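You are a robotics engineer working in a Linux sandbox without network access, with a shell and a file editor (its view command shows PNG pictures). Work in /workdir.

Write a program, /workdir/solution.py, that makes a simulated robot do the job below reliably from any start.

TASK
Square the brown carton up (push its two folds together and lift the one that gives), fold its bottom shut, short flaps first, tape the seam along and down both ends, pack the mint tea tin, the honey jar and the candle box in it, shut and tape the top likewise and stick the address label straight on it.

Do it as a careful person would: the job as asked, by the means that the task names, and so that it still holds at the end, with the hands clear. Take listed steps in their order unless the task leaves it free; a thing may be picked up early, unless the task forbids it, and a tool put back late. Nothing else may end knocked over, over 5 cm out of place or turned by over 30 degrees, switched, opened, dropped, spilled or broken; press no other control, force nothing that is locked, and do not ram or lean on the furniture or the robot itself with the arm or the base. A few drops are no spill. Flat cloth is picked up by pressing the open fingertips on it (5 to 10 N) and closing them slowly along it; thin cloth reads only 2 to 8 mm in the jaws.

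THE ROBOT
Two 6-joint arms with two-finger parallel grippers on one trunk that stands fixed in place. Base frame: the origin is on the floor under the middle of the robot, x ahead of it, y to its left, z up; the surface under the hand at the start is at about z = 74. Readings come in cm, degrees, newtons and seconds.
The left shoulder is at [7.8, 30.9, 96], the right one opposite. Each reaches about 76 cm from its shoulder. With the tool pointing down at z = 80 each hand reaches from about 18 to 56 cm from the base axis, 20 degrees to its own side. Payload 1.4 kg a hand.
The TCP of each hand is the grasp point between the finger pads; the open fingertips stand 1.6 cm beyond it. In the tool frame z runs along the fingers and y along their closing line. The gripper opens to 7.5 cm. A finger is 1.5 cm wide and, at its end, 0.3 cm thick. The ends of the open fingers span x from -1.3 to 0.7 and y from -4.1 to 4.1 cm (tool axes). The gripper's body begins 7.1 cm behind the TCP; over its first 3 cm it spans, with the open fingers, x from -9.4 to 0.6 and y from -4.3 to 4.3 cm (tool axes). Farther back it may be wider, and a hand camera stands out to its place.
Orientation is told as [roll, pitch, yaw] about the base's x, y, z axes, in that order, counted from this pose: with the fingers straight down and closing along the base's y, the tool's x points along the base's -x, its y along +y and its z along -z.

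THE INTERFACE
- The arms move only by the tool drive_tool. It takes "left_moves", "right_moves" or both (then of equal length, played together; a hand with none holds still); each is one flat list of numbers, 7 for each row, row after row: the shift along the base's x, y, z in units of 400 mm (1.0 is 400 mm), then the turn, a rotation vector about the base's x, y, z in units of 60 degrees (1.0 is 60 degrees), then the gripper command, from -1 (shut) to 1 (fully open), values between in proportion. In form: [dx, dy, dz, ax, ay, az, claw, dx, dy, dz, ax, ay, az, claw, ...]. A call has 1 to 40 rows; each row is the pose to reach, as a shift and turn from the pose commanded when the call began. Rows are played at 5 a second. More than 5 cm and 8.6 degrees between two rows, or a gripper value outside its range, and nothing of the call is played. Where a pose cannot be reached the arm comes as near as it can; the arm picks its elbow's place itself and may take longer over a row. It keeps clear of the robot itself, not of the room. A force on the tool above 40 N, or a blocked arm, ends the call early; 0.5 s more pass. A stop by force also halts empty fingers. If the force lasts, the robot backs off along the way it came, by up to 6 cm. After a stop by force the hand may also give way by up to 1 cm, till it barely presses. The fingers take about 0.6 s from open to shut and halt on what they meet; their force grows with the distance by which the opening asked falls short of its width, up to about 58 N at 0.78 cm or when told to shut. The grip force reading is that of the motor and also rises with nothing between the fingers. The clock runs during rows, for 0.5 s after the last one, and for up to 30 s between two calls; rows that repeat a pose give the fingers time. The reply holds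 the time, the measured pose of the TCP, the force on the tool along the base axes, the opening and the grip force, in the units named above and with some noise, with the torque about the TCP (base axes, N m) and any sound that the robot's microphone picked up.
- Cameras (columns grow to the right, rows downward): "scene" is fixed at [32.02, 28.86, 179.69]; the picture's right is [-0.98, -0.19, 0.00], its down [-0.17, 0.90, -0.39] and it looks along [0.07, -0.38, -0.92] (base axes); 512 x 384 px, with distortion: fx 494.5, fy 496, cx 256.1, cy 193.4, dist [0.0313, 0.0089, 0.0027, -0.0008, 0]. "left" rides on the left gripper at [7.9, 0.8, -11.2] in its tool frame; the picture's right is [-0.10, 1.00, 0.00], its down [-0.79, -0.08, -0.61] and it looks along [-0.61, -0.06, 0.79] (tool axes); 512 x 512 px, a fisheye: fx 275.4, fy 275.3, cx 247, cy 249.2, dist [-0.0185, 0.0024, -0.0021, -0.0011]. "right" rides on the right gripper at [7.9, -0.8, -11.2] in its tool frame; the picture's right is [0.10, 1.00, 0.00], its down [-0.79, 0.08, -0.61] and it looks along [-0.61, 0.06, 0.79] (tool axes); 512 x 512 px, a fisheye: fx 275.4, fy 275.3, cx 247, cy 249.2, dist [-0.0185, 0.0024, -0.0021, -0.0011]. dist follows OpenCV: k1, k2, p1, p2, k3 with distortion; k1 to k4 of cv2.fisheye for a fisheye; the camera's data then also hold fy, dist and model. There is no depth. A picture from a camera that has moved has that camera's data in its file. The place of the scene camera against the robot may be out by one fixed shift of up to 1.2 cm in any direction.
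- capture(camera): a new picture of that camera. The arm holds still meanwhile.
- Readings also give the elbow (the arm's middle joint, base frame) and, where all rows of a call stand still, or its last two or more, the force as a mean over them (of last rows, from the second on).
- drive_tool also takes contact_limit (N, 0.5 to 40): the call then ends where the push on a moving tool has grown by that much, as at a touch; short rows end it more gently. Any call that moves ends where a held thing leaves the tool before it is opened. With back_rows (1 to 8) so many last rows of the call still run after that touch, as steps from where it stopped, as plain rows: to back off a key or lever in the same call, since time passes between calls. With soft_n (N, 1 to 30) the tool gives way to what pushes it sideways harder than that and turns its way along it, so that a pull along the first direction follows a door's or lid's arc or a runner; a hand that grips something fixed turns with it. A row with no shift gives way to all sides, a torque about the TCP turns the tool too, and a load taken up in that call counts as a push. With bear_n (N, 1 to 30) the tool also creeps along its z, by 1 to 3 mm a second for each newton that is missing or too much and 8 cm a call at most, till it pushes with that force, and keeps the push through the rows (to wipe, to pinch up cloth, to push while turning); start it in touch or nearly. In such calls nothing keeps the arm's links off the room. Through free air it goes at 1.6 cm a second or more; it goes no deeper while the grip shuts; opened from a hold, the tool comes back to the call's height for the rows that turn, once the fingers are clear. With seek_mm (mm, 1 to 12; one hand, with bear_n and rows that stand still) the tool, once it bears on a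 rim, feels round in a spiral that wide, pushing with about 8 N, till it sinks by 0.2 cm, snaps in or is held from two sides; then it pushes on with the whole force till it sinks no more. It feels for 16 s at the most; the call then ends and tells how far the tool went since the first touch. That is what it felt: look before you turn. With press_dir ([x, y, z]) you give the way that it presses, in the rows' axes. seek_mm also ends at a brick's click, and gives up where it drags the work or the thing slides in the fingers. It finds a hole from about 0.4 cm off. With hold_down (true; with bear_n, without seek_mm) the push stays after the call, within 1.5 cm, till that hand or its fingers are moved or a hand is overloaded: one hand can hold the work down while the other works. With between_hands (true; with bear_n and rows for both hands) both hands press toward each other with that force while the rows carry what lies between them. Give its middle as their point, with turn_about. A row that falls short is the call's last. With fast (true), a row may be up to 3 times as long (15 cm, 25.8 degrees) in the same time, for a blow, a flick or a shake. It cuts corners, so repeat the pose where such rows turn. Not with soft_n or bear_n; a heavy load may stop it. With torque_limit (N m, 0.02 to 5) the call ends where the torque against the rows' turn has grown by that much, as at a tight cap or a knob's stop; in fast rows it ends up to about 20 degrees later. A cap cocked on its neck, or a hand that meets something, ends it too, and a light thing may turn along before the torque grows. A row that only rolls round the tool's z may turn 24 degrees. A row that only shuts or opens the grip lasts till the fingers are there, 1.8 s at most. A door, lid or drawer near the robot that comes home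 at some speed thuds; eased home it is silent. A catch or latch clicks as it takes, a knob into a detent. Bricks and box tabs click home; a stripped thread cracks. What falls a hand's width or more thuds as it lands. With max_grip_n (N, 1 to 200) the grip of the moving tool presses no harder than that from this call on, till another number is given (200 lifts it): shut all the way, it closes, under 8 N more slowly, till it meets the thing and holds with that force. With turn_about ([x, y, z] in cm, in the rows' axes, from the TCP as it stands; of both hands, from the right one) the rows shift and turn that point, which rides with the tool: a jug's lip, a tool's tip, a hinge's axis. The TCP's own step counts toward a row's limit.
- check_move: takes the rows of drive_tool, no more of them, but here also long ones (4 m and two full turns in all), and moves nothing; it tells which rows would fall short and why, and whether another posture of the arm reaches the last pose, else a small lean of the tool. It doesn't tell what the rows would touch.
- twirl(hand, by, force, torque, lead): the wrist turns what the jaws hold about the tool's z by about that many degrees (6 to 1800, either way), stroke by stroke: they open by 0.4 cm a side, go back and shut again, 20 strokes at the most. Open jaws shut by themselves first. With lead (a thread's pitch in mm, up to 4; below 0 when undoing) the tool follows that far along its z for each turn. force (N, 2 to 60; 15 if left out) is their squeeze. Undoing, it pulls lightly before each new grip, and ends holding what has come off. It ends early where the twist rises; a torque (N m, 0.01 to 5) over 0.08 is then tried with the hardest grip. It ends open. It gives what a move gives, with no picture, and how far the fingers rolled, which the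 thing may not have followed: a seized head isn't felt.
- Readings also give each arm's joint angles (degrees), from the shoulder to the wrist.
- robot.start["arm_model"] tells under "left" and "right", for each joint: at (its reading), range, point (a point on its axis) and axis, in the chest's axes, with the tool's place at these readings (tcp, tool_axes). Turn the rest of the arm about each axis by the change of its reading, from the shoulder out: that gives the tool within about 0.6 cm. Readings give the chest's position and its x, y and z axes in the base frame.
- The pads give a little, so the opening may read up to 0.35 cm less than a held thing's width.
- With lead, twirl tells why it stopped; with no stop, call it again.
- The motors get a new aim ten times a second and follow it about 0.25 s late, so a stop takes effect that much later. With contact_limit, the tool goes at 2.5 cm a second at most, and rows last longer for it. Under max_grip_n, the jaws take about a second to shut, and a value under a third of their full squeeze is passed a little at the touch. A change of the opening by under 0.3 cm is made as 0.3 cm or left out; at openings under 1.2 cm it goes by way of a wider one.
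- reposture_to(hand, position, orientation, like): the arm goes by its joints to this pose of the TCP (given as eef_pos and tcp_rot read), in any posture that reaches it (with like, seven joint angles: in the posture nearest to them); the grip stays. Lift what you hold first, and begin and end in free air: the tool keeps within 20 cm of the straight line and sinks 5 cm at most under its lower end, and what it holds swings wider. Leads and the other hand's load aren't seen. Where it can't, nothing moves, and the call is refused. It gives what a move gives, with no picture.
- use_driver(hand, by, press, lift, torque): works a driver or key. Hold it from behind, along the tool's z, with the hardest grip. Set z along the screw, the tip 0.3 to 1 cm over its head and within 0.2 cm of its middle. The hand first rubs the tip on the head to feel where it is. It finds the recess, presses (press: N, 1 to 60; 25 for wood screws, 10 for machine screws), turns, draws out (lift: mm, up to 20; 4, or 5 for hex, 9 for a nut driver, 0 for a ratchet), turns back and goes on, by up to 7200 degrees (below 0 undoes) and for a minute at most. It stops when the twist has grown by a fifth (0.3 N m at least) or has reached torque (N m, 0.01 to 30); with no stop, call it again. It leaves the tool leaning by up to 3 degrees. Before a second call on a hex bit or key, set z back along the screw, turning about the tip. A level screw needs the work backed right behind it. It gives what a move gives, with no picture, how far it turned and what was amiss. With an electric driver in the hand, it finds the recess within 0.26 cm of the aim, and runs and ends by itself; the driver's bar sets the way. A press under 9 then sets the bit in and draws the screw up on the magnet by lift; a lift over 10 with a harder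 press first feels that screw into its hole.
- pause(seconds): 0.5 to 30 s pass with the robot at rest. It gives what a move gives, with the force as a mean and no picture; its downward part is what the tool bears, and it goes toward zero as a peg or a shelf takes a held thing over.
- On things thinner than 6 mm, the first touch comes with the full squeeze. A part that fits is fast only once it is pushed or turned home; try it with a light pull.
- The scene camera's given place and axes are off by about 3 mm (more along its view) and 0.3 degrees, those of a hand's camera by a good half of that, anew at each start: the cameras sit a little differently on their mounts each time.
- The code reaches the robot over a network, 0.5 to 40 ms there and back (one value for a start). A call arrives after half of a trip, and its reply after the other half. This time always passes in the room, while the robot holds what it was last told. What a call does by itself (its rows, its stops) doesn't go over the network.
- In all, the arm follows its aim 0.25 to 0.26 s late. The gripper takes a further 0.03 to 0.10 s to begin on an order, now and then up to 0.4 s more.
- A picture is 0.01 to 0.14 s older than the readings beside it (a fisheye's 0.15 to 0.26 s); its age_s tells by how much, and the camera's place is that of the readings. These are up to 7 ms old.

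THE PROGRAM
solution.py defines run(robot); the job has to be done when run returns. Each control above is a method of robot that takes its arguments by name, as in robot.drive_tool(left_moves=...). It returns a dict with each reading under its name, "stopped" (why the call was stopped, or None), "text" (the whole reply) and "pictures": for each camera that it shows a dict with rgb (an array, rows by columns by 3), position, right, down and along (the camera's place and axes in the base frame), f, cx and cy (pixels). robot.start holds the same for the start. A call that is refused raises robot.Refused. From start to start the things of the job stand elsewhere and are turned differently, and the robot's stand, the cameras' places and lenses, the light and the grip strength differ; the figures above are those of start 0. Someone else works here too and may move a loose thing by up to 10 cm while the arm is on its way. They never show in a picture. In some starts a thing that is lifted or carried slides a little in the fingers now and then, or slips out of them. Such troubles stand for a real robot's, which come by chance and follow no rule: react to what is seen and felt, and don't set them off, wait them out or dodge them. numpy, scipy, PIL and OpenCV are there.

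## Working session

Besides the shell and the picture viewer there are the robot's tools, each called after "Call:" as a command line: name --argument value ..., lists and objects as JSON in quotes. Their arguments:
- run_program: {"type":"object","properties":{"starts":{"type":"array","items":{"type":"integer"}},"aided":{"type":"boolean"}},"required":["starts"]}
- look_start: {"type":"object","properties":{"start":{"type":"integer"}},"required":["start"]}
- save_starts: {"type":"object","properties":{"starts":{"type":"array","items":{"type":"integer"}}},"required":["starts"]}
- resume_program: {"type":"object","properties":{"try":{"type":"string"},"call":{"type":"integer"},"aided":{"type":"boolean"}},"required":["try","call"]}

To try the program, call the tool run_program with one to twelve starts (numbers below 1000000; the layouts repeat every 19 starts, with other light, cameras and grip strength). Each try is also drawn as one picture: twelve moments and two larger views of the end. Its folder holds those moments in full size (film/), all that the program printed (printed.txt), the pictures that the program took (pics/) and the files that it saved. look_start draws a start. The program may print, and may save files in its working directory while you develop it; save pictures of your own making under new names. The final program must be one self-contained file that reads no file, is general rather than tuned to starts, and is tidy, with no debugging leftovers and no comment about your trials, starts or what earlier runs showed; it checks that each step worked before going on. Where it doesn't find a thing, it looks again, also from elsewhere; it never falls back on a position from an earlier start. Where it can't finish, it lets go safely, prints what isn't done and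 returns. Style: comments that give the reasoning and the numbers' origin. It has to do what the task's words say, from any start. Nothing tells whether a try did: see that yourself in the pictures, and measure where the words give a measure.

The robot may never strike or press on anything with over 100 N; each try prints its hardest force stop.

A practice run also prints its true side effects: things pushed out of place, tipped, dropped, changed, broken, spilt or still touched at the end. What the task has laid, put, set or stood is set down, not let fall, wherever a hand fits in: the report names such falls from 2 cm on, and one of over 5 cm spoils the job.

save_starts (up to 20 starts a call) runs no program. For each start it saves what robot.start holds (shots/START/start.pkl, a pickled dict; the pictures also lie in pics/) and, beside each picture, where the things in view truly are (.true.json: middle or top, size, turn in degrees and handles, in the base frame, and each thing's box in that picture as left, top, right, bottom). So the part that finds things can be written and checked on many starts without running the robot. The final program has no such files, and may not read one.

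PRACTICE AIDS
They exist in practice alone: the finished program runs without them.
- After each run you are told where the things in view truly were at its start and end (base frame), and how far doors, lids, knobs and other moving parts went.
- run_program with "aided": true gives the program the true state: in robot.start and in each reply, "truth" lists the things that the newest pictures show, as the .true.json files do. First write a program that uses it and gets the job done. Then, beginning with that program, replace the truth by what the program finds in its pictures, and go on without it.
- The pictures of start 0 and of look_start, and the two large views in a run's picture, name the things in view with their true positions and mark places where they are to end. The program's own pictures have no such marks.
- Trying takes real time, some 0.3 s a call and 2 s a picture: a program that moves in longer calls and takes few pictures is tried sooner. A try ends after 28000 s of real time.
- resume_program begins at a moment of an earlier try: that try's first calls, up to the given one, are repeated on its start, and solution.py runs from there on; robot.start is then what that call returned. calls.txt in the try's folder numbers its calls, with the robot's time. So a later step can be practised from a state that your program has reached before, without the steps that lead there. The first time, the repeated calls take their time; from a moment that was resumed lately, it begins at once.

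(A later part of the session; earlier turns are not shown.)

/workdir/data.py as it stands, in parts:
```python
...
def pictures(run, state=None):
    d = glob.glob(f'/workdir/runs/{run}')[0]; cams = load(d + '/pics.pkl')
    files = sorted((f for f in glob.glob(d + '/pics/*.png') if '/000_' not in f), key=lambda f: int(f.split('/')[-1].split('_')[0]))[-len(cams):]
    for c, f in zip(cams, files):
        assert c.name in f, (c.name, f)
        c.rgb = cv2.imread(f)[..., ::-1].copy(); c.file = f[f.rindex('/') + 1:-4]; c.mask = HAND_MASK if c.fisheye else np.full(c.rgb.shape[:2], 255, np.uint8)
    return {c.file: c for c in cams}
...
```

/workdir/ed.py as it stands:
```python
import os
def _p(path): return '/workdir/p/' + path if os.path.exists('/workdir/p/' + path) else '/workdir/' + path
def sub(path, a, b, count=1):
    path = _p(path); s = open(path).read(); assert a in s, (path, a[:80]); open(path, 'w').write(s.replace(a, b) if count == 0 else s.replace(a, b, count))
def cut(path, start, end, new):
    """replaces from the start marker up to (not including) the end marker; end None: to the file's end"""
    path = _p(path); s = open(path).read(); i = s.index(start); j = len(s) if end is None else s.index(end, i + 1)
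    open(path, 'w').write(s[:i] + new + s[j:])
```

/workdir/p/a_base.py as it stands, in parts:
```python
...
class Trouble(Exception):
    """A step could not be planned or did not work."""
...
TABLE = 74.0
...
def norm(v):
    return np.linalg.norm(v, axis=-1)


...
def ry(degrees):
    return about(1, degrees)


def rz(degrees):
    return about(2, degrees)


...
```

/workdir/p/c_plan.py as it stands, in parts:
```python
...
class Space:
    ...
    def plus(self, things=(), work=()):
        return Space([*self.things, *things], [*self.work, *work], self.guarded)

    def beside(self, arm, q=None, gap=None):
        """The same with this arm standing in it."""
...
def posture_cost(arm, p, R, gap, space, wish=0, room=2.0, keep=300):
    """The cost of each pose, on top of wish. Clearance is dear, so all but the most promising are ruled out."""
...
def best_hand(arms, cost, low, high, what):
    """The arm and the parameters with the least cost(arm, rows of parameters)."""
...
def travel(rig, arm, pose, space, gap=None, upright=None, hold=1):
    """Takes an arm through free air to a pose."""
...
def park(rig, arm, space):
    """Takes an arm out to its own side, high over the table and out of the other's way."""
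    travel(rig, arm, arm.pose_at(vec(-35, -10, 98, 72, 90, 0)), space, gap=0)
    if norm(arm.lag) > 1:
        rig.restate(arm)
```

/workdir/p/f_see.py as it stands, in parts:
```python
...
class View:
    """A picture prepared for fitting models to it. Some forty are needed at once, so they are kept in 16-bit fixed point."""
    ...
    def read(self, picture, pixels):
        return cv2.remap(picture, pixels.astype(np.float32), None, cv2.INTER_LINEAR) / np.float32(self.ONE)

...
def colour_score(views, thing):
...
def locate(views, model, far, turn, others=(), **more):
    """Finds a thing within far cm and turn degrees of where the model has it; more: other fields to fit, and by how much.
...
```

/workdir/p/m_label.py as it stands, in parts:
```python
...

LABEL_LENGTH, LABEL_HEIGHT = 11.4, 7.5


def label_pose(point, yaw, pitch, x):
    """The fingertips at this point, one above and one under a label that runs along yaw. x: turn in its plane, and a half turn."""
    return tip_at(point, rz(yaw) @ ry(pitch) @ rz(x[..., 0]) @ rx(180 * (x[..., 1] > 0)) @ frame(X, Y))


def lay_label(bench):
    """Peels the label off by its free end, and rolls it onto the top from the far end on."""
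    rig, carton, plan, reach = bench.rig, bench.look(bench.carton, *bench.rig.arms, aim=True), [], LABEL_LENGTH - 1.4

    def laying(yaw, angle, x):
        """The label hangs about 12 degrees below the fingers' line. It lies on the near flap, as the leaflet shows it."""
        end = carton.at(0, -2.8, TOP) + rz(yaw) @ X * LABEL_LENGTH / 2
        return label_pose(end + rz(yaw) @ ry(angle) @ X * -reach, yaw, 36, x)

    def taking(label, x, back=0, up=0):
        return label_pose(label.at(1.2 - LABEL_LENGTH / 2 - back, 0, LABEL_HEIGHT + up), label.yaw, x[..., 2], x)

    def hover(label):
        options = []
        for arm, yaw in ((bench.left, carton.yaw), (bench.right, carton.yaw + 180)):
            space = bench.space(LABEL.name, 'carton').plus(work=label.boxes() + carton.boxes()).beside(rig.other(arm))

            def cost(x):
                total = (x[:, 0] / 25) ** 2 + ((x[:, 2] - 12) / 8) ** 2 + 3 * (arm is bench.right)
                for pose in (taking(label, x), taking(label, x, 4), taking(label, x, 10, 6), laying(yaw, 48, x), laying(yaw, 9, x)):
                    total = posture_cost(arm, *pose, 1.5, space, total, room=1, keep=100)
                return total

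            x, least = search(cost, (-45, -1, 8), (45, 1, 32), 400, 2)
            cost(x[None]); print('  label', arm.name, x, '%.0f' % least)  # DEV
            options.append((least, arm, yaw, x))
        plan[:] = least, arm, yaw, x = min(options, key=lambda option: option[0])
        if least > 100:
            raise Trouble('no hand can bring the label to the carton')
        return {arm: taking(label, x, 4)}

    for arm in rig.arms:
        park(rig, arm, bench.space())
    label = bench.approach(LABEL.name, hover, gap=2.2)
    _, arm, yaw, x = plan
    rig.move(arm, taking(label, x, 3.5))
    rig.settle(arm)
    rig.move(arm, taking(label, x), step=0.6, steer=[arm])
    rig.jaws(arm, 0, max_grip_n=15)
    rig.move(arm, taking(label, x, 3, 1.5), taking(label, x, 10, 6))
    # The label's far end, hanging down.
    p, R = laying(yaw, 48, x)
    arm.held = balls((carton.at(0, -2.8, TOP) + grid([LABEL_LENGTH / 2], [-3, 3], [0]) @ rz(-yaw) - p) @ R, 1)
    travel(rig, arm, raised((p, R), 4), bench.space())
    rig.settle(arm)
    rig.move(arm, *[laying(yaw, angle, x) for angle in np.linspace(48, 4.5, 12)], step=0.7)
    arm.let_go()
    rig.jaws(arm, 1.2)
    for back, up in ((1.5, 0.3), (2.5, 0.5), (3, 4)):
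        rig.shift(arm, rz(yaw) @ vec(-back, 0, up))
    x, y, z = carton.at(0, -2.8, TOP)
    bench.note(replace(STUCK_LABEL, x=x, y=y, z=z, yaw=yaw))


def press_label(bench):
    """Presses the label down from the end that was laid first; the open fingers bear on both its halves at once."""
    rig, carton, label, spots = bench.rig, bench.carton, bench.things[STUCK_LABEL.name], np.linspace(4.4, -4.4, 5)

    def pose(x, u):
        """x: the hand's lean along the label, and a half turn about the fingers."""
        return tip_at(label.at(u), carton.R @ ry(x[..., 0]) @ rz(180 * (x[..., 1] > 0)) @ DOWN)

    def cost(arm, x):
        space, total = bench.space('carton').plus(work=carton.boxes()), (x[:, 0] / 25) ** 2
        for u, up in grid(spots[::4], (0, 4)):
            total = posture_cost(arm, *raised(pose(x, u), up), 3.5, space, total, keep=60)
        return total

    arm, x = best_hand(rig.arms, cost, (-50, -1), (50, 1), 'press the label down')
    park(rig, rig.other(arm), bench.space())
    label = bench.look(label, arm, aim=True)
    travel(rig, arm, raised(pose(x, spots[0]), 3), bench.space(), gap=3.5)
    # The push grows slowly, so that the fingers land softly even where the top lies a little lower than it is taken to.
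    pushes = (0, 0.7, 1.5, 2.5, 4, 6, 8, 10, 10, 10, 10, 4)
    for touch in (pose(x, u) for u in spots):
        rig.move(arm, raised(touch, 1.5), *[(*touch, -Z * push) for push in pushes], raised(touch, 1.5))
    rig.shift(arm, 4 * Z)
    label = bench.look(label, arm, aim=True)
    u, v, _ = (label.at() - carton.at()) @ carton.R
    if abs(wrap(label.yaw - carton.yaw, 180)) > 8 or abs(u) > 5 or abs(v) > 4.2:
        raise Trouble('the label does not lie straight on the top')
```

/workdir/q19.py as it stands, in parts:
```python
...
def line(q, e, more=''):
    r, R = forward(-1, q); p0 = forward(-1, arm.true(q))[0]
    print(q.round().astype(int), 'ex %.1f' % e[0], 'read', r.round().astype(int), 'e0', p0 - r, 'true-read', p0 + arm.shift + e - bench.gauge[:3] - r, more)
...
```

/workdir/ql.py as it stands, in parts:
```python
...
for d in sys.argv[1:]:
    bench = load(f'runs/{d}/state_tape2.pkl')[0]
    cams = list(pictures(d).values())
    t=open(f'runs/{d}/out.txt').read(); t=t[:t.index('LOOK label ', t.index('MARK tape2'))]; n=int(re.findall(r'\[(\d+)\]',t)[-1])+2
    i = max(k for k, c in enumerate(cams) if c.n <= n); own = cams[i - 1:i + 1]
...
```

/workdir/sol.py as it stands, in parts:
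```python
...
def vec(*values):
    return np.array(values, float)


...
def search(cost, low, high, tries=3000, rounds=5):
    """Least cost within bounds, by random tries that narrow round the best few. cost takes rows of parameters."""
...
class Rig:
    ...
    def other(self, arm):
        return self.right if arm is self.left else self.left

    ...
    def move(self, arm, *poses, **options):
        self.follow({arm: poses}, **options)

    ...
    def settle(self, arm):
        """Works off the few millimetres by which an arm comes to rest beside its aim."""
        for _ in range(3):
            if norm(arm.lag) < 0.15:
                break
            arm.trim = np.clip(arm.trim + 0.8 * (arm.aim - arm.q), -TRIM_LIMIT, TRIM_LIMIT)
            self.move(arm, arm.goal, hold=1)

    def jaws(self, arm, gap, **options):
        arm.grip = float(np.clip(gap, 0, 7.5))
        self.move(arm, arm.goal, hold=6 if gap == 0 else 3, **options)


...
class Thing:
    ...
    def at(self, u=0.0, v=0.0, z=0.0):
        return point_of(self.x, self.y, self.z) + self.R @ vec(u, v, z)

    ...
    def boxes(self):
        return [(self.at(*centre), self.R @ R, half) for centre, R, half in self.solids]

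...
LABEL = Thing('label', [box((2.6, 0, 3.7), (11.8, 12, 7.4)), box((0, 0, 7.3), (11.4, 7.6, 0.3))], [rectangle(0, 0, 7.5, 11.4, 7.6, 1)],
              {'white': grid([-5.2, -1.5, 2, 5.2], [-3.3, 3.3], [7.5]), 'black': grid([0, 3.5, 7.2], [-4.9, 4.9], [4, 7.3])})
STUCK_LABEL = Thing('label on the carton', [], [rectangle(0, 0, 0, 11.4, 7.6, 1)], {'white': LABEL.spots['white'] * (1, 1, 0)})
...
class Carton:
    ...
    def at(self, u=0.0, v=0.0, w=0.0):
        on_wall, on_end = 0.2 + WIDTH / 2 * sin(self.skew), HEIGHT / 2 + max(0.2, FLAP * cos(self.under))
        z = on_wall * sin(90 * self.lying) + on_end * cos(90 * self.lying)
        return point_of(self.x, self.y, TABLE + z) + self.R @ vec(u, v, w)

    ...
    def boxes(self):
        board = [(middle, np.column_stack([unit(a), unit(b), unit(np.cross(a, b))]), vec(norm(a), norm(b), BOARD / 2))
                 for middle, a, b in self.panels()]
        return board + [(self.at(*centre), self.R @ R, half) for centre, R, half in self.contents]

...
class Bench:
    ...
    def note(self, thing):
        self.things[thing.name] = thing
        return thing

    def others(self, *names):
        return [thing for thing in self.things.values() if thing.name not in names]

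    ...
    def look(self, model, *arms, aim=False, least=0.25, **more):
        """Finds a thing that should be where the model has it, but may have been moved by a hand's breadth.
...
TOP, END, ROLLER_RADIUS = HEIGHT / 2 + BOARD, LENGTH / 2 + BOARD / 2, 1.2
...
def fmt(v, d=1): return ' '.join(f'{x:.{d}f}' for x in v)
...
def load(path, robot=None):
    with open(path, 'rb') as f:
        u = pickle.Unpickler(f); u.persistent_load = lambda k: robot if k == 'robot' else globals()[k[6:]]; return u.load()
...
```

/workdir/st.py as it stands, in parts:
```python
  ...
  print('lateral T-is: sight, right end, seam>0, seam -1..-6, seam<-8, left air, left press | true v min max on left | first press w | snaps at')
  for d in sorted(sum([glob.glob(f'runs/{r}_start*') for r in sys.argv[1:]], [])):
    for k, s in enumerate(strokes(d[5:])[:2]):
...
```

View /workdir/v/a.png

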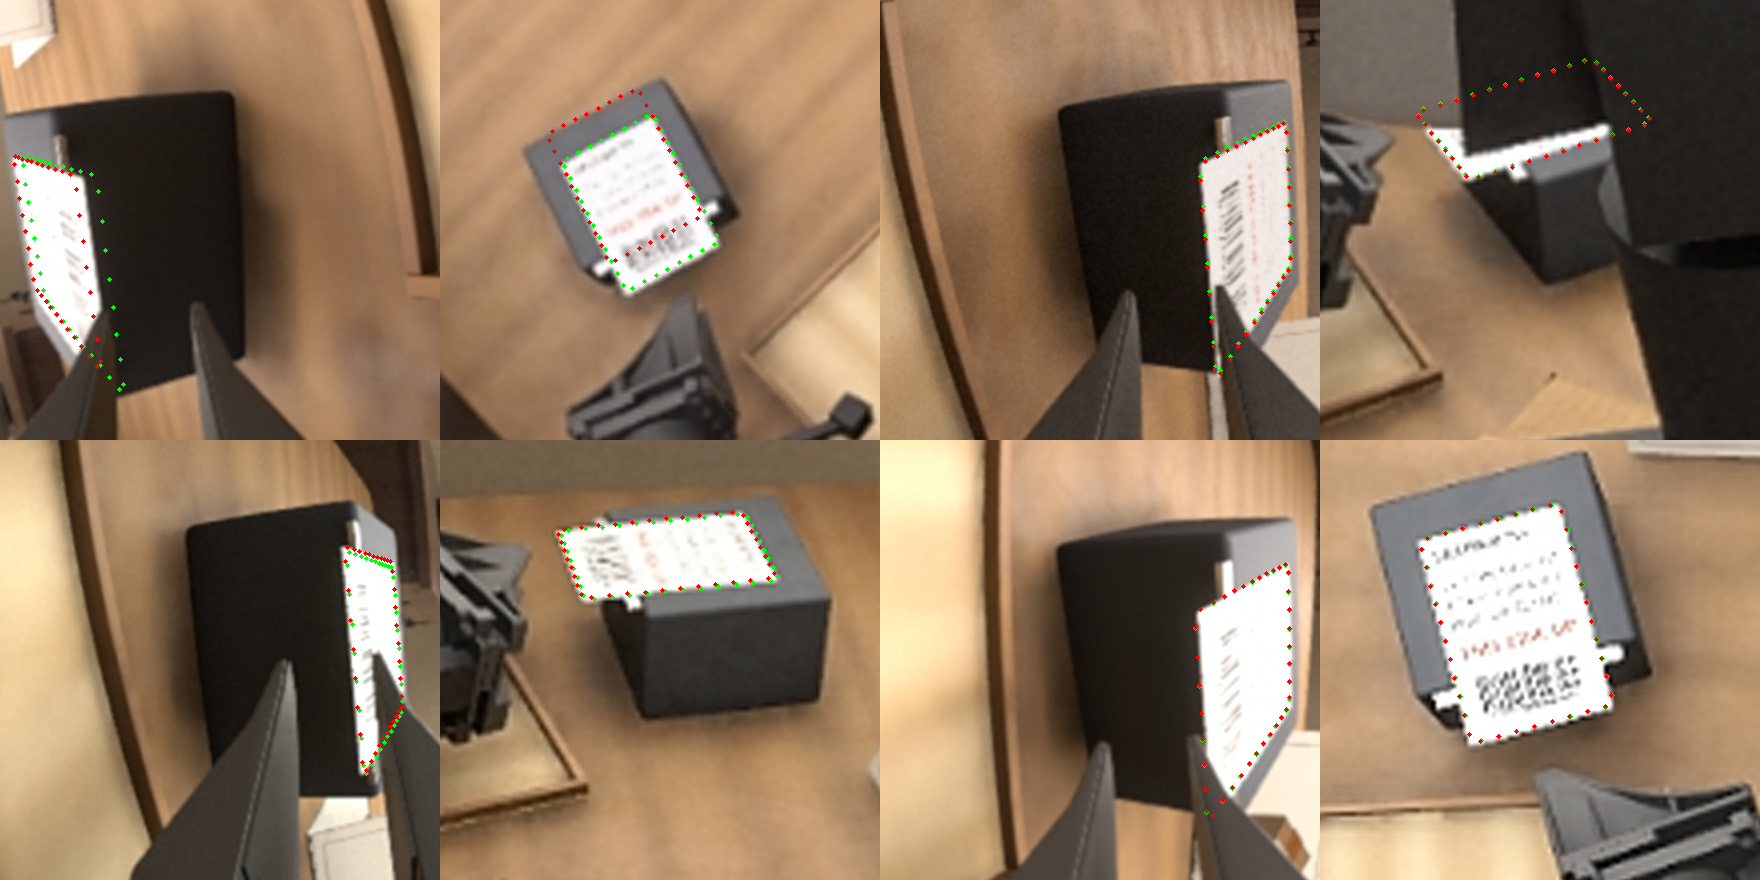

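```bash
cd /workdir && cat > ql2.py <<'E'
from data import *
import re, sys, os
for d in sorted(x[5:] for r in sys.argv[1:] for x in glob.glob(f'runs/{r}_start*')):
    if not os.path.exists(f'runs/{d}/state_label.pkl') or not os.path.exists(f'runs/{d}/state_tape2.pkl'): continue
    try: bench = load(f'runs/{d}/state_tape2.pkl')[0]; cams = list(pictures(d).values())
    except Exception as e: print(d, 'skip', repr(e)[:60]); continue
    t=open(f'runs/{d}/out.txt').read(); t=t[:t.index('LOOK label ', t.index('MARK tape2'))]; n=int(re.findall(r'\[(\d+)\]',t)[-1])+2
    i = max(k for k, c in enumerate(cams) if c.n <= n); own = cams[i - 1:i + 1]
    l = bench.things['label']; label = replace(LABEL, x=l.x, y=l.y, yaw=l.yaw)
    views = [View(c, bench.rig) for c in own]; out = []
    for vs, more in ((views, {}), (views, dict(z=0.7)), (views[:1], dict(z=0.7))):
        f, s = locate(vs, label, 0, 8, [], **more); g, b = locate(vs, label, 12, 30, [], **more)
        if b > s + 0.05: f, s = g, b
        out.append(fmt((f.x - l.x, f.y - l.y, f.z - l.z, f.yaw - l.yaw)) + ' s%.2f' % s)
    print(d, *out, sep=' | ')
E
python3 ql2.py 131 138 141
```

```text
131_start1998 | 0.3 0.0 0.0 -0.2 s0.66 | -0.3 0.1 0.3 0.0 s0.88 | -0.5 0.1 0.4 0.0 s0.95
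131_start1999 | -0.2 -0.0 0.0 0.2 s0.74 | -0.1 -0.1 -0.1 0.2 s0.78 | -1.6 0.3 0.2 0.8 s0.85
131_start2000 | -0.6 -0.1 0.0 0.5 s0.80 | 0.1 -0.2 -0.2 -0.1 s0.83 | 0.0 -0.2 -0.1 -0.2 s0.83
131_start2001 | -0.2 -0.1 0.0 0.4 s0.86 | -0.2 -0.1 0.0 0.4 s0.86 | -0.4 -0.1 0.0 0.1 s0.92
131_start2002 | -0.3 0.0 0.0 0.0 s0.90 | -0.5 0.0 0.1 0.4 s0.90 | -0.5 0.0 0.1 0.3 s0.90
131_start2004 | -0.3 -0.2 0.0 0.7 s0.68 | -0.0 -0.3 -0.2 0.4 s0.75 | -0.2 -0.3 -0.1 -0.1 s0.89
131_start2008 | -0.2 -0.0 0.0 0.3 s0.86 | -0.4 -0.0 0.0 0.1 s0.88 | -0.3 -0.0 -0.0 0.0 s0.87
138_start3020 | 0.0 0.1 0.0 0.8 s0.78 | 0.1 -0.0 -0.2 0.4 s0.85 | -0.3 -0.0 -0.1 0.6 s0.89
138_start3024 | -0.0 0.0 0.0 0.1 s0.88 | -0.0 0.0 0.0 0.1 s0.89 | -0.5 0.1 0.2 0.4 s0.94
138_start3026 | -0.1 0.0 0.0 0.8 s0.76 | -0.1 -0.0 -0.1 0.9 s0.79 | -0.4 -0.2 -0.1 -0.4 s0.80
138_start3028 | 0.3 -0.2 0.0 -0.1 s0.82 | -0.3 -0.1 0.2 0.1 s0.93 | -0.4 -0.1 0.3 0.2 s0.95
138_start3030 | -0.3 -0.1 0.0 0.0 s0.91 | -0.2 -0.1 -0.0 -0.0 s0.91 | -0.1 -0.1 -0.0 0.0 s0.91
138_start3034 | -0.2 0.0 0.0 0.5 s0.82 | -0.1 0.0 -0.0 0.4 s0.83 | -0.1 -0.1 -0.1 -0.0 s0.90
138_start3038 | -0.0 -0.0 0.0 -0.1 s0.79 | -0.2 0.1 0.2 -0.0 s0.88 | 0.3 0.1 0.1 0.4 s0.90
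141_start3040 | -0.2 0.3 0.0 -0.0 s0.58 | -0.3 0.0 0.5 -0.2 s0.83 | -0.3 0.0 0.5 -0.5 s0.89
141_start3042 | -0.0 0.0 0.0 0.1 s0.75 | -0.1 0.1 0.2 -0.0 s0.85 | -0.5 0.0 0.3 0.3 s0.88
141_start3048 | -0.1 -0.1 0.0 0.2 s0.82 | -0.1 -0.1 -0.1 0.2 s0.82 | -0.7 -0.1 0.1 0.1 s0.92
141_start3052 | -0.2 0.2 0.0 0.8 s0.77 | -0.1 0.3 -0.1 0.9 s0.79 | 1.1 2.2 0.1 0.6 s0.81
141_start3056 | 0.2 -0.1 0.0 0.2 s0.94 | 0.0 -0.0 0.1 0.3 s0.95 | 0.0 -0.0 0.1 0.2 s0.95
141_start3058 | -0.1 0.1 0.0 -0.0 s0.87 | -0.6 0.1 0.2 0.5 s0.86 | -0.4 0.1 0.1 0.0 s0.91
141_start3077 | -0.0 -0.1 0.0 -0.0 s0.95 | -0.2 -0.1 0.0 0.1 s0.95 | -0.1 -0.1 0.0 0.1 s0.95
```

```bash
cd /workdir && cat > ql3.py <<'E'
from data import *
import re, sys, os
for d in sorted(x[5:] for r in sys.argv[1:] for x in glob.glob(f'runs/{r}_start*')):
    if not os.path.exists(f'runs/{d}/state_press.pkl') or not os.path.exists(f'runs/{d}/state_tape2.pkl'): continue
    bench = load(f'runs/{d}/state_label.pkl')[0]; cams = list(pictures(d).values())
    t=open(f'runs/{d}/out.txt').read(); n2=int(re.search(r'MARK tape2 call (\d+)',t)[1]); n3=int(re.search(r'MARK label call (\d+)',t)[1])
    before=[c for c in cams if c.n>n2][:3]; after=[c for c in cams if c.n>n3][:2]
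    l = bench.things[STUCK_LABEL.name]; label = replace(STUCK_LABEL, x=l.x, y=l.y, z=l.z, yaw=l.yaw); out=[]
    for own in (before[::2], after):
        vs = [View(c, bench.rig) for c in own]
        f, s = locate(vs, label, 0, 8, bench.others(label.name)); g, b = locate(vs, label, 12, 30, bench.others(label.name))
        if b > s + 0.05: f, s = g, b
        out.append(fmt((f.x - l.x, f.y - l.y, f.yaw - l.yaw)) + ' s%.2f c%.2f' % (s, colour_score(vs, replace(f, x=vec(f.x)))[0]))
    print(d, *out, sep=' | ')
E
python3 ql3.py 131 138 141; cat p/h_gun.py
```

```text
131_start1998 | -0.3 -1.7 -0.8 s0.30 c0.03 | 0.4 0.2 0.0 s0.93 c0.64
131_start1999 | 10.1 1.2 -0.0 s0.38 c0.08 | 0.2 -0.1 -0.2 s0.94 c0.63
131_start2000 | 4.1 -3.7 -0.9 s0.37 c0.02 | 1.3 -0.2 0.9 s1.01 c0.49
131_start2001 | 0.6 -2.7 -0.3 s0.27 c0.03 | -0.3 -0.5 -1.6 s0.96 c0.49
131_start2002 | 10.2 0.3 -0.4 s0.36 c0.13 | 0.4 0.3 -1.0 s0.94 c0.64
131_start2004 | 12.9 6.6 -0.0 s0.36 c0.18 | 0.4 1.0 -0.7 s0.89 c0.62
131_start2008 | 0.2 -2.6 -0.8 s0.27 c0.03 | 0.4 -0.1 -1.1 s0.87 c0.48
138_start3020 | 10.1 1.1 0.3 s0.47 c0.11 | -0.7 -0.2 -1.0 s0.75 c0.54
138_start3024 | 10.1 0.8 -0.9 s0.34 c0.05 | 0.6 0.3 -0.6 s0.96 c0.55
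138_start3026 | -2.0 1.1 0.5 s0.28 c0.03 | 0.6 0.3 0.4 s0.88 c0.64
138_start3028 | 10.3 0.5 1.0 s0.40 c0.10 | -0.1 1.1 -0.3 s0.90 c0.57
138_start3030 | -0.6 -1.5 -0.4 s0.36 c0.03 | 0.1 0.2 -1.6 s0.90 c0.65
138_start3034 | -0.6 -1.0 0.3 s0.28 c0.03 | 0.4 0.7 0.1 s0.96 c0.60
138_start3038 | 6.7 -2.4 0.7 s0.31 c0.04 | 0.5 0.3 -0.0 s0.88 c0.65
141_start3040 | 8.0 4.2 -0.3 s0.36 c0.06 | 0.4 -0.6 -1.0 s0.94 c0.64
141_start3042 | 10.3 1.1 -0.6 s0.45 c0.11 | 0.1 -0.1 0.2 s0.93 c0.63
141_start3048 | 0.1 -2.0 -0.5 s0.28 c0.04 | 0.2 0.7 -1.0 s0.93 c0.63
141_start3052 | 10.2 1.0 -0.5 s0.31 c0.05 | 0.5 1.2 1.3 s0.99 c0.58
141_start3056 | 13.3 6.3 -0.1 s0.32 c0.22 | -0.0 0.3 -1.2 s0.94 c0.65
141_start3058 | -2.6 2.1 0.5 s0.30 c0.06 | -0.2 -0.2 -1.0 s0.89 c0.66
141_start3077 | 11.5 8.7 0.1 s0.41 c0.07 | 0.7 0.6 1.8 s0.77 c0.64
# ---------------------------------------------------------------- carrying things

def in_hand(filling, g, G):
    """A thing's balls in the frame of a tool that has this pose in the thing's."""
    return np.c_[(filling[:, :3] - g) @ G, filling[:, 3]]


def pick_up(bench, arm, name, grip, gaps, squeeze, filling, load):
    """Lifts a thing. grip(thing): the tool's pose in its frame. gaps: of the open jaws and with the thing between them.

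    filling: balls that fill it. load: its weight and its centre of mass. Both are in its frame.
    """
    rig, plan = bench.rig, []

    def hover(thing):
        plan[:] = g, G = grip(thing)
        return {arm: (thing.at(*g) + 7.5 * Z, thing.R @ G)}

    thing = bench.approach(name, hover, gap=gaps[0])
    g, G = plan
    rig.move(arm, (thing.at(*g) + 3 * Z, thing.R @ G), step=1.5)
    rig.settle(arm)
    rig.shift(arm, -3 * Z, step=0.8, hold=1)
    rig.jaws(arm, 0, max_grip_n=squeeze)
    if abs(arm.gap - gaps[1]) > 0.2 + gaps[1] / 10:
        raise Trouble(f'the fingers missed the {name}')
    arm.cargo = bench.things.pop(name), g, G
    arm.held, arm.load = in_hand(filling, g, G), (load[0], (load[1] - g) @ G)
    rig.shift(arm, 6 * Z, step=1.5)


def set_down(bench, arm, place=None):
    """Sets what the hand carries on the table: at this place, or where it came from."""
    rig, (thing, g, G) = bench.rig, arm.cargo
    place = place or thing
    travel(rig, arm, (place.at(*g) + 7.5 * Z, place.R @ G), bench.space())
    rig.shift(arm, -3.5 * Z, step=1.5)
    rig.settle(arm)
    rig.shift(arm, -4 * Z, step=0.8, hold=1)
    arm.let_go()
    bench.note(place)
    rig.jaws(arm, max(6, arm.gap + 1.5))
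    rig.shift(arm, 8 * Z, step=2, hold=2)
    return bench.look(place, arm)


def withdraw(bench):
    """Ends whatever the hands were at: they put back what they carry, let go of the carton and go to their sides."""
    rig = bench.rig
    for arm in rig.arms:
        arm.trim = np.zeros(6)
        with suppress(Stopped):
            if arm.cargo:
                rig.jaws(arm, 0)
            elif arm.grip == 0 and arm.gap > 0.15:
                rig.jaws(arm, max(3.5, arm.gap + 1.5))
        if arm.cargo and arm.gap < 1:
            # It has slipped out, and will be looked for under the hand.
            (thing, g, G), (p, R) = arm.cargo, arm.pose
            x, y, _ = p - R @ G.T @ g
            bench.note(replace(thing, x=x, y=y, yaw=thing.yaw + rotvec(R @ G.T @ thing.R.T)[2]))
            arm.let_go()
    for arm in rig.arms * 2:
        with suppress(Stopped):       # if one arm is in the other's way, that one gets free at its second turn
            back_off(rig, arm, bench.space(), 4)
    for arm in sorted(rig.arms, key=lambda arm: bool(arm.cargo)):
        if arm.cargo:
            set_down(bench, arm)
        park(rig, arm, bench.space().plus(boxes_of(bench.doubts)))


# ---------------------------------------------------------------- the tape gun

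# In the gun's frame: where its handle is gripped, its roller, and its centre of mass (from the torque that it causes).
HANDLE, ROLLER, GUN_MASS, GUN_WEIGHT = vec(-5.5, -1.7, 2.5), vec(14, -4.9, 2.9), vec(3, 0.3, 2.6), 4.2
HANDLE_WIDTH = 2.17
GUN_BALLS = np.vstack([balls(ring(3.65, 1.05, 2.9, 2.8, 8)[:, 0], 2.7), balls(grid([-14, -11, -8], [-1.65], [2.9]), 1.6),
                       balls(grid([10], [-2], [1.6, 4.2]), 1.5), balls(grid([14], [-4.9], [1.4, 4.4]), 1.2)])
# Only with the hand's camera toward the roller does the wrist have the range for a whole seam. As the gun lies at first,
# the wrist cannot turn that far, so it is first laid aside at another angle with the plain grip.
# The work grips go by the angle of the flaps underneath: once they are shut, the carton is lower and the hand has to lean more.
# It then grips nearer to the handle's end, which its body would meet.
PLAIN_GRIP = HANDLE, ry(-18) @ DOWN
WORK_GRIPS = {0: (HANDLE, ry(-20) @ rz(180) @ DOWN), 90: (HANDLE + (-2, 0, 0.6), ry(-32) @ rz(180) @ DOWN)}


def take_gun(bench, grip):
    pick_up(bench, bench.right, GUN.name, grip, (6, HANDLE_WIDTH), 200, GUN_BALLS, (GUN_WEIGHT, GUN_MASS))


def move_gun(bench, place):
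    """Lays the gun at this place, with a grip as near to the plain one as the arm can take both here and there."""
    arm = bench.right

    def there(gun, slack):
        return max(norm(gun.at() - place.at()), abs(wrap(gun.yaw - place.yaw)) / 3) < slack

    def grip(gun):
        aside, lean, flip = np.vstack([grid(range(-40, 41, 5), (-18, -30, -42), [0]), grid(range(-40, 41, 5), (-18, -4, 10), [180])]).T
        g, G = HANDLE + 0.03 * abs(aside)[:, None] * Z, rx(aside) @ ry(lean) @ rz(flip) @ DOWN
        margins = [arm.solve(now.placed(g) + up * Z, now.R @ G)[1] for now in (gun, place) for up in (0, 8)]
        best = np.argmin(strain(np.min(margins, 0)) + abs(aside) + abs(lean + 18) / 6 + flip / 90)
        return g[best], G[best]

    if not there(bench.things[GUN.name], 2):
        take_gun(bench, grip)
        if not there(set_down(bench, arm, place), 3.5):
            raise Trouble('the tape gun has not come to its place')


def lay_gun_aside(bench, flat):
    """Lays the gun out of the way of the flat carton's next place, and so that it can be taken up for work."""
    arm, gun = bench.right, bench.homes[GUN.name]
    room = np.vstack([GUN_BALLS + (0, 0, 0, 2), GUN_BALLS * (1, 1, 0, 0)])

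    def awkward(places):
        guns = replace(gun, x=places[:, 0], y=places[:, 1], yaw=places[:, 2])
        margins = [arm.solve(guns.at(*g) + up * Z, guns.R @ G)[1] for g, G in (PLAIN_GRIP, *WORK_GRIPS.values()) for up in (0, 8)]
        near = box_distance(guns.placed(GUN_BALLS[:, :3]), flat.boxes()[:4]) - GUN_BALLS[:, 3]
        return 3 * strain(np.min(margins, 0)) + 2 * np.maximum(8 - near.min(1), 0) ** 2

    bench.gun_place = bench.best_place(gun, (gun.x, min(gun.y, -58), gun.yaw + 15), (5, 5, 20), room, awkward)
    move_gun(bench, bench.gun_place)
```

```bash
cd /workdir && cat > /tmp/e.py <<'E'
from ed import *
cut('m_label.py', 'def lay_label', "    rig.move(arm, taking(label, x, 3.5))", '''def lay_label(bench):
    """Peels the label off by its free end, and rolls it onto the top from the far end on."""
    rig, carton, reach = bench.rig, bench.look(bench.carton, *bench.rig.arms, aim=True), LABEL_LENGTH - 1.4
    park(rig, bench.right, bench.space())
    label = bench.look(replace(bench.things[LABEL.name], z=TABLE), bench.left, aim=True, least=LABEL_SCORE)
    park(rig, bench.left, bench.space())

    def heading(arm):
        return carton.yaw + 180 * (arm is bench.right)

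    def laying(yaw, angle, x):
        """The label hangs about 12 degrees below the fingers' line. It lies on the near flap, as the leaflet shows it."""
        end = carton.at(0, -2.8, TOP) + rz(yaw) @ X * LABEL_LENGTH / 2
        return label_pose(end + rz(yaw) @ ry(angle) @ X * -reach, yaw, 36, x)

    def taking(x, back=0, up=0):
        return label_pose(label.at(1.2 - LABEL_LENGTH / 2 - back, 0, LABEL_HEIGHT + up), label.yaw, x[..., 2], x)

    def cost(arm, x):
        space = bench.space(LABEL.name, 'carton').plus(work=label.boxes() + carton.boxes()).beside(rig.other(arm))
        total = (x[:, 0] / 25) ** 2 + ((x[:, 2] - 12) / 8) ** 2 + 3 * (arm is bench.right)
        for pose in (taking(x), taking(x, 4), taking(x, 10, 6), laying(heading(arm), 48, x), laying(heading(arm), 9, x)):
            total = posture_cost(arm, *pose, 1.5, space, total, room=1, keep=100)
        return total

    arm, x = best_hand(rig.arms, cost, (-45, -1, 8), (45, 1, 32), 'bring the label to the carton')
    yaw = heading(arm)
    travel(rig, arm, taking(x, 4), bench.space(), gap=2.2, hold=3)
    # From here the camera looks along the label and may misjudge its distance, so it counts for less at each further try.
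    if norm(bench.look(label, arm, z=0.7).at() - label.at()) > 1.3 + bench.failures:
        raise Trouble('the label does not stay where it is')
''')
sub('m_label.py', '''    rig.move(arm, taking(label, x, 3.5))
    rig.settle(arm)
    rig.move(arm, taking(label, x), step=0.6, steer=[arm])
    rig.jaws(arm, 0, max_grip_n=15)
    rig.move(arm, taking(label, x, 3, 1.5), taking(label, x, 10, 6))
''', '''    rig.move(arm, taking(x, 3.5))
    rig.settle(arm)
    rig.move(arm, taking(x), step=0.6, steer=[arm])
    rig.jaws(arm, 0, max_grip_n=15)
    if arm.gap > 0.35:
        rig.jaws(arm, 2.2)
        rig.move(arm, taking(x, 5))
        raise Trouble('the fingers caught the feeder with the label')
    rig.move(arm, taking(x, 3, 1.5), taking(x, 10, 6))
''')
sub('m_label.py', '''    bench.note(replace(STUCK_LABEL, x=x, y=y, z=z, yaw=yaw))
''', '''    bench.look(replace(STUCK_LABEL, x=x, y=y, z=z, yaw=yaw), arm, aim=True, least=LABEL_SCORE)
''')
sub('m_label.py', 'LABEL_LENGTH, LABEL_HEIGHT = 11.4, 7.5\n', '''LABEL_LENGTH, LABEL_HEIGHT = 11.4, 7.5
LABEL_SCORE = 0.55      # its white edges show so well that it scores higher than those of the tape or the feeder can
''')
sub('m_label.py', 'label = bench.look(label, arm, aim=True)', 'label = bench.look(label, arm, aim=True, least=LABEL_SCORE)', 0)
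E
python3 /tmp/e.py; grep -n "def best_hand" -A16 p/*.py; grep -n "^def search" -A22 p/a_base.py p/c_plan.py; grep -n "^def travel" -A22 p/c_plan.py; grep -n "^def bring" -A25 p/c_plan.py; cat t2.py
```

```text
p/c_plan.py:126:def best_hand(arms, cost, low, high, what):
p/c_plan.py-127-    """The arm and the parameters with the least cost(arm, rows of parameters)."""
p/c_plan.py-128-    plans = {arm: search(lambda x: cost(arm, x), low, high, 700, 4) for arm in arms}
p/c_plan.py-129-    arm = min(plans, key=lambda arm: plans[arm][1])
p/c_plan.py-130-    cost(arm, plans[arm][0][None]); print('  hand', what, arm.name, plans[arm][0], *['%.0f' % plan[1] for plan in plans.values()])  # DEV
p/c_plan.py-131-    if plans[arm][1] > 150:
p/c_plan.py-132-        raise Trouble(f'no hand can {what}')
p/c_plan.py-133-    return arm, plans[arm][0]
p/c_plan.py-134-
p/c_plan.py-135-
p/c_plan.py-136-def thread(arm, stages, gap=0, stiff=1.0, keep=400):
p/c_plan.py-137-    """Picks one pose of each stage (positions, rotations, costs, space) so that all fit and the joints move little.
p/c_plan.py-138-
p/c_plan.py-139-    Returns the poses and their total cost.
p/c_plan.py-140-    """
p/c_plan.py-141-    layers = []
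p/c_plan.py-142-    for positions, rotations, costs, space in stages:
p/a_base.py:147:def search(cost, low, high, tries=3000, rounds=5):
p/a_base.py-148-    """Least cost within bounds, by random tries that narrow round the best few. cost takes rows of parameters."""
p/a_base.py-149-    low, high = vec(*low), vec(*high)
p/a_base.py-150-    x = RANDOM.uniform(low, high, (tries, len(low)))
p/a_base.py-151-    f = cost(x)
p/a_base.py-152-    for i in range(rounds):
p/a_base.py-153-        best = np.argsort(f)[:max(2, 24 >> i)]
p/a_base.py-154-        spread = np.minimum(high - low, 90) * 0.12 * 0.65 ** i
p/a_base.py-155-        new = np.clip(x[RANDOM.choice(best, 240)] + RANDOM.normal(0, spread, (240, len(low))), low, high)
p/a_base.py-156-        x, f = np.vstack([x[best], new]), np.r_[f[best], cost(new)]
p/a_base.py-157-    return x[f.argmin()], f.min()
p/a_base.py-158-
p/a_base.py-159-
p/a_base.py-160-# ---------------------------------------------------------------- kinematics
p/a_base.py-161-
p/a_base.py-162-# Link lengths and joint ranges as robot.start["arm_model"] has them, for the six joints that move.
p/a_base.py-163-# side is +1 for the left arm and -1 for the right one, which is its mirror image.
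p/a_base.py-164-UPPER_ARM, FOREARM, WRIST_LINK, ELBOW_BEND = 26.4, 25.22, 7.41, 13.76
p/a_base.py-165-WRIST = vec(-4.395, 0, -16.6)          # where the last two axes cross, in the tool frame
p/a_base.py-166-Q_MIN, Q_MAX = vec(-148, -88, 2, -88, 2, -118), vec(173, 118, 175, 88, 178, 118)
p/a_base.py-167-DOWN = np.diag([-1.0, 1.0, -1.0])      # the tool's axes at roll = pitch = yaw = 0
p/a_base.py-168-TIP = vec(-0.3, 0, 1.6)                # the middle of the fingers' ends, in the tool frame
p/a_base.py-169-
277:def travel(rig, arm, pose, space, gap=None, upright=None, hold=1):
278-    """Takes an arm through free air to a pose."""
279-    q, margin = arm.solve(*pose)
280-    if margin < -1:
281-        raise Trouble(f'the {arm.name} arm cannot reach {pose[0].round()}')
282-    arm.grip, arm.trim = arm.grip if gap is None else gap, np.zeros(6)
283-    for room in (2, 3.5, 5):
284-        path = find_path(arm, arm.aim, q, max(arm.grip, arm.gap), space.beside(rig.other(arm)), upright, room)
285-        postures = np.vstack([joint_line(arm.side, a, b, 3.5, 7) for a, b in zip([arm.aim] + path, path)] + [q] * hold)
286-        try:
287-            return rig.play({arm: [(posture, NO_FORCE) for posture in postures]})
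288-        except Unreachable:
289-            if room == 5:
290-                raise
291-
292-
293-def back_off(rig, arm, space, far=6):
294-    """Frees a hand that may be touching something, by the short straight move that gains the most room."""
295-    space = space.beside(rig.other(arm))
296-    if clearance(arm, arm.q, arm.grip, space) < 3:
297-        p, R = arm.pose
298-        ways = unit(RANDOM.normal(0, 0.7, (120, 3)) - R[:, 2] + Z / 2)
299-        postures = [np.clip(arm.solve(p + ways * far * share, np.tile(R, (120, 1, 1)))[0], Q_MIN + 3, Q_MAX - 3)
305:def bring(rig, poses, space, gap, hold=1):
306-    """Takes each arm in {arm: pose} there. If the second still stands in the way of the first, it goes aside."""
307-    first, *others = poses
308-    for other in others:
309-        if clearance(first, first.solve(*poses[first])[0], gap, Space([]).beside(other)) < 4:
310-            park(rig, other, space)
311-    for arm, pose in poses.items():
312-        # Jaws that are still shutting as they arrive could catch a flap.
313-        if gap < arm.gap - 2 and clearance(arm, arm.aim, gap, space) > 3:
314-            rig.jaws(arm, gap)
315-        travel(rig, arm, pose, space, gap, hold=hold)
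316-
317-
318-def park(rig, arm, space):
319-    """Takes an arm out to its own side, high over the table and out of the other's way."""
320-    travel(rig, arm, arm.pose_at(vec(-35, -10, 98, 72, 90, 0)), space, gap=0)
321-    if norm(arm.lag) > 1:
322-        rig.restate(arm)
from dry import *
import copy, re, traceback
sol.check_tape = lambda b: b.note(replace(b.carton, taped=True)); sol.View = lambda *a: None; sol.sight_gun = lambda v, c, f: c; Dev.pics.append(Dev); sol.flaps_text = lambda: ''; sol.flap_angle = lambda v, c, n, a, b: (getattr(c, n), 1); Obey.pause = lambda s, **k: None
ims = []; V = '-v' in sys.argv; last = next((a for a in sys.argv[1:] if a in DSTEPS), 'back')
for n in [int(a) for a in sys.argv[1:] if a.isdigit()]:
    b = bench_of(n); t0 = time.process_time(); b0 = copy.copy(b); b0.things = dict(b.things); shown = []; out = io.StringIO()
    def mk(b, k):
        print('MARK', k, '%.0f' % (time.process_time() - t0))
        if k in ('open', 'square', 'spread'): shown.append(([b.things['tape gun'], b.carton], {'open': (255, 0, 0), 'square': (0, 0, 255), 'spread': (0, 140, 0)}[k]))
    sol.mark = mk
    with contextlib.redirect_stdout(out):
        try: dev_steps(b, 'aside', last)
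        except Trouble as e: print('!!', e, [f.name for f in traceback.extract_tb(e.__traceback__)][2:])
    L = out.getvalue().splitlines()
    if V: print('\n'.join(l for l in L if 'FLAPS' not in l and 'roller' not in l))
    else:
        s = ''; cur = {}
        for l in L:
            if l.startswith('  tips'): w = l.split(); cur[w[1]] = w[3]
            elif l.startswith('  place'): s += ' @' + ','.join(x.split('.')[0] for x in l.split()[-5:-2]) + '(%.0f)' % float(l.split()[-1])
            elif re.search(r' (hand|pack|label) .*\] ', l): s += ' ' + l.split()[-1]
            elif l.startswith('MARK'): s += (' ' + '/'.join(cur.values()) if cur else '') + ' ' + l.split()[1][:4] + '|'; cur = {}
            elif l.strip().startswith('!!'): s += ' ' + l
        print(n, '%.0fs' % (time.process_time() - t0), s, flush=True)
    ims.append(plan_view(b0, shown, 2))
show(ims, 4)
```

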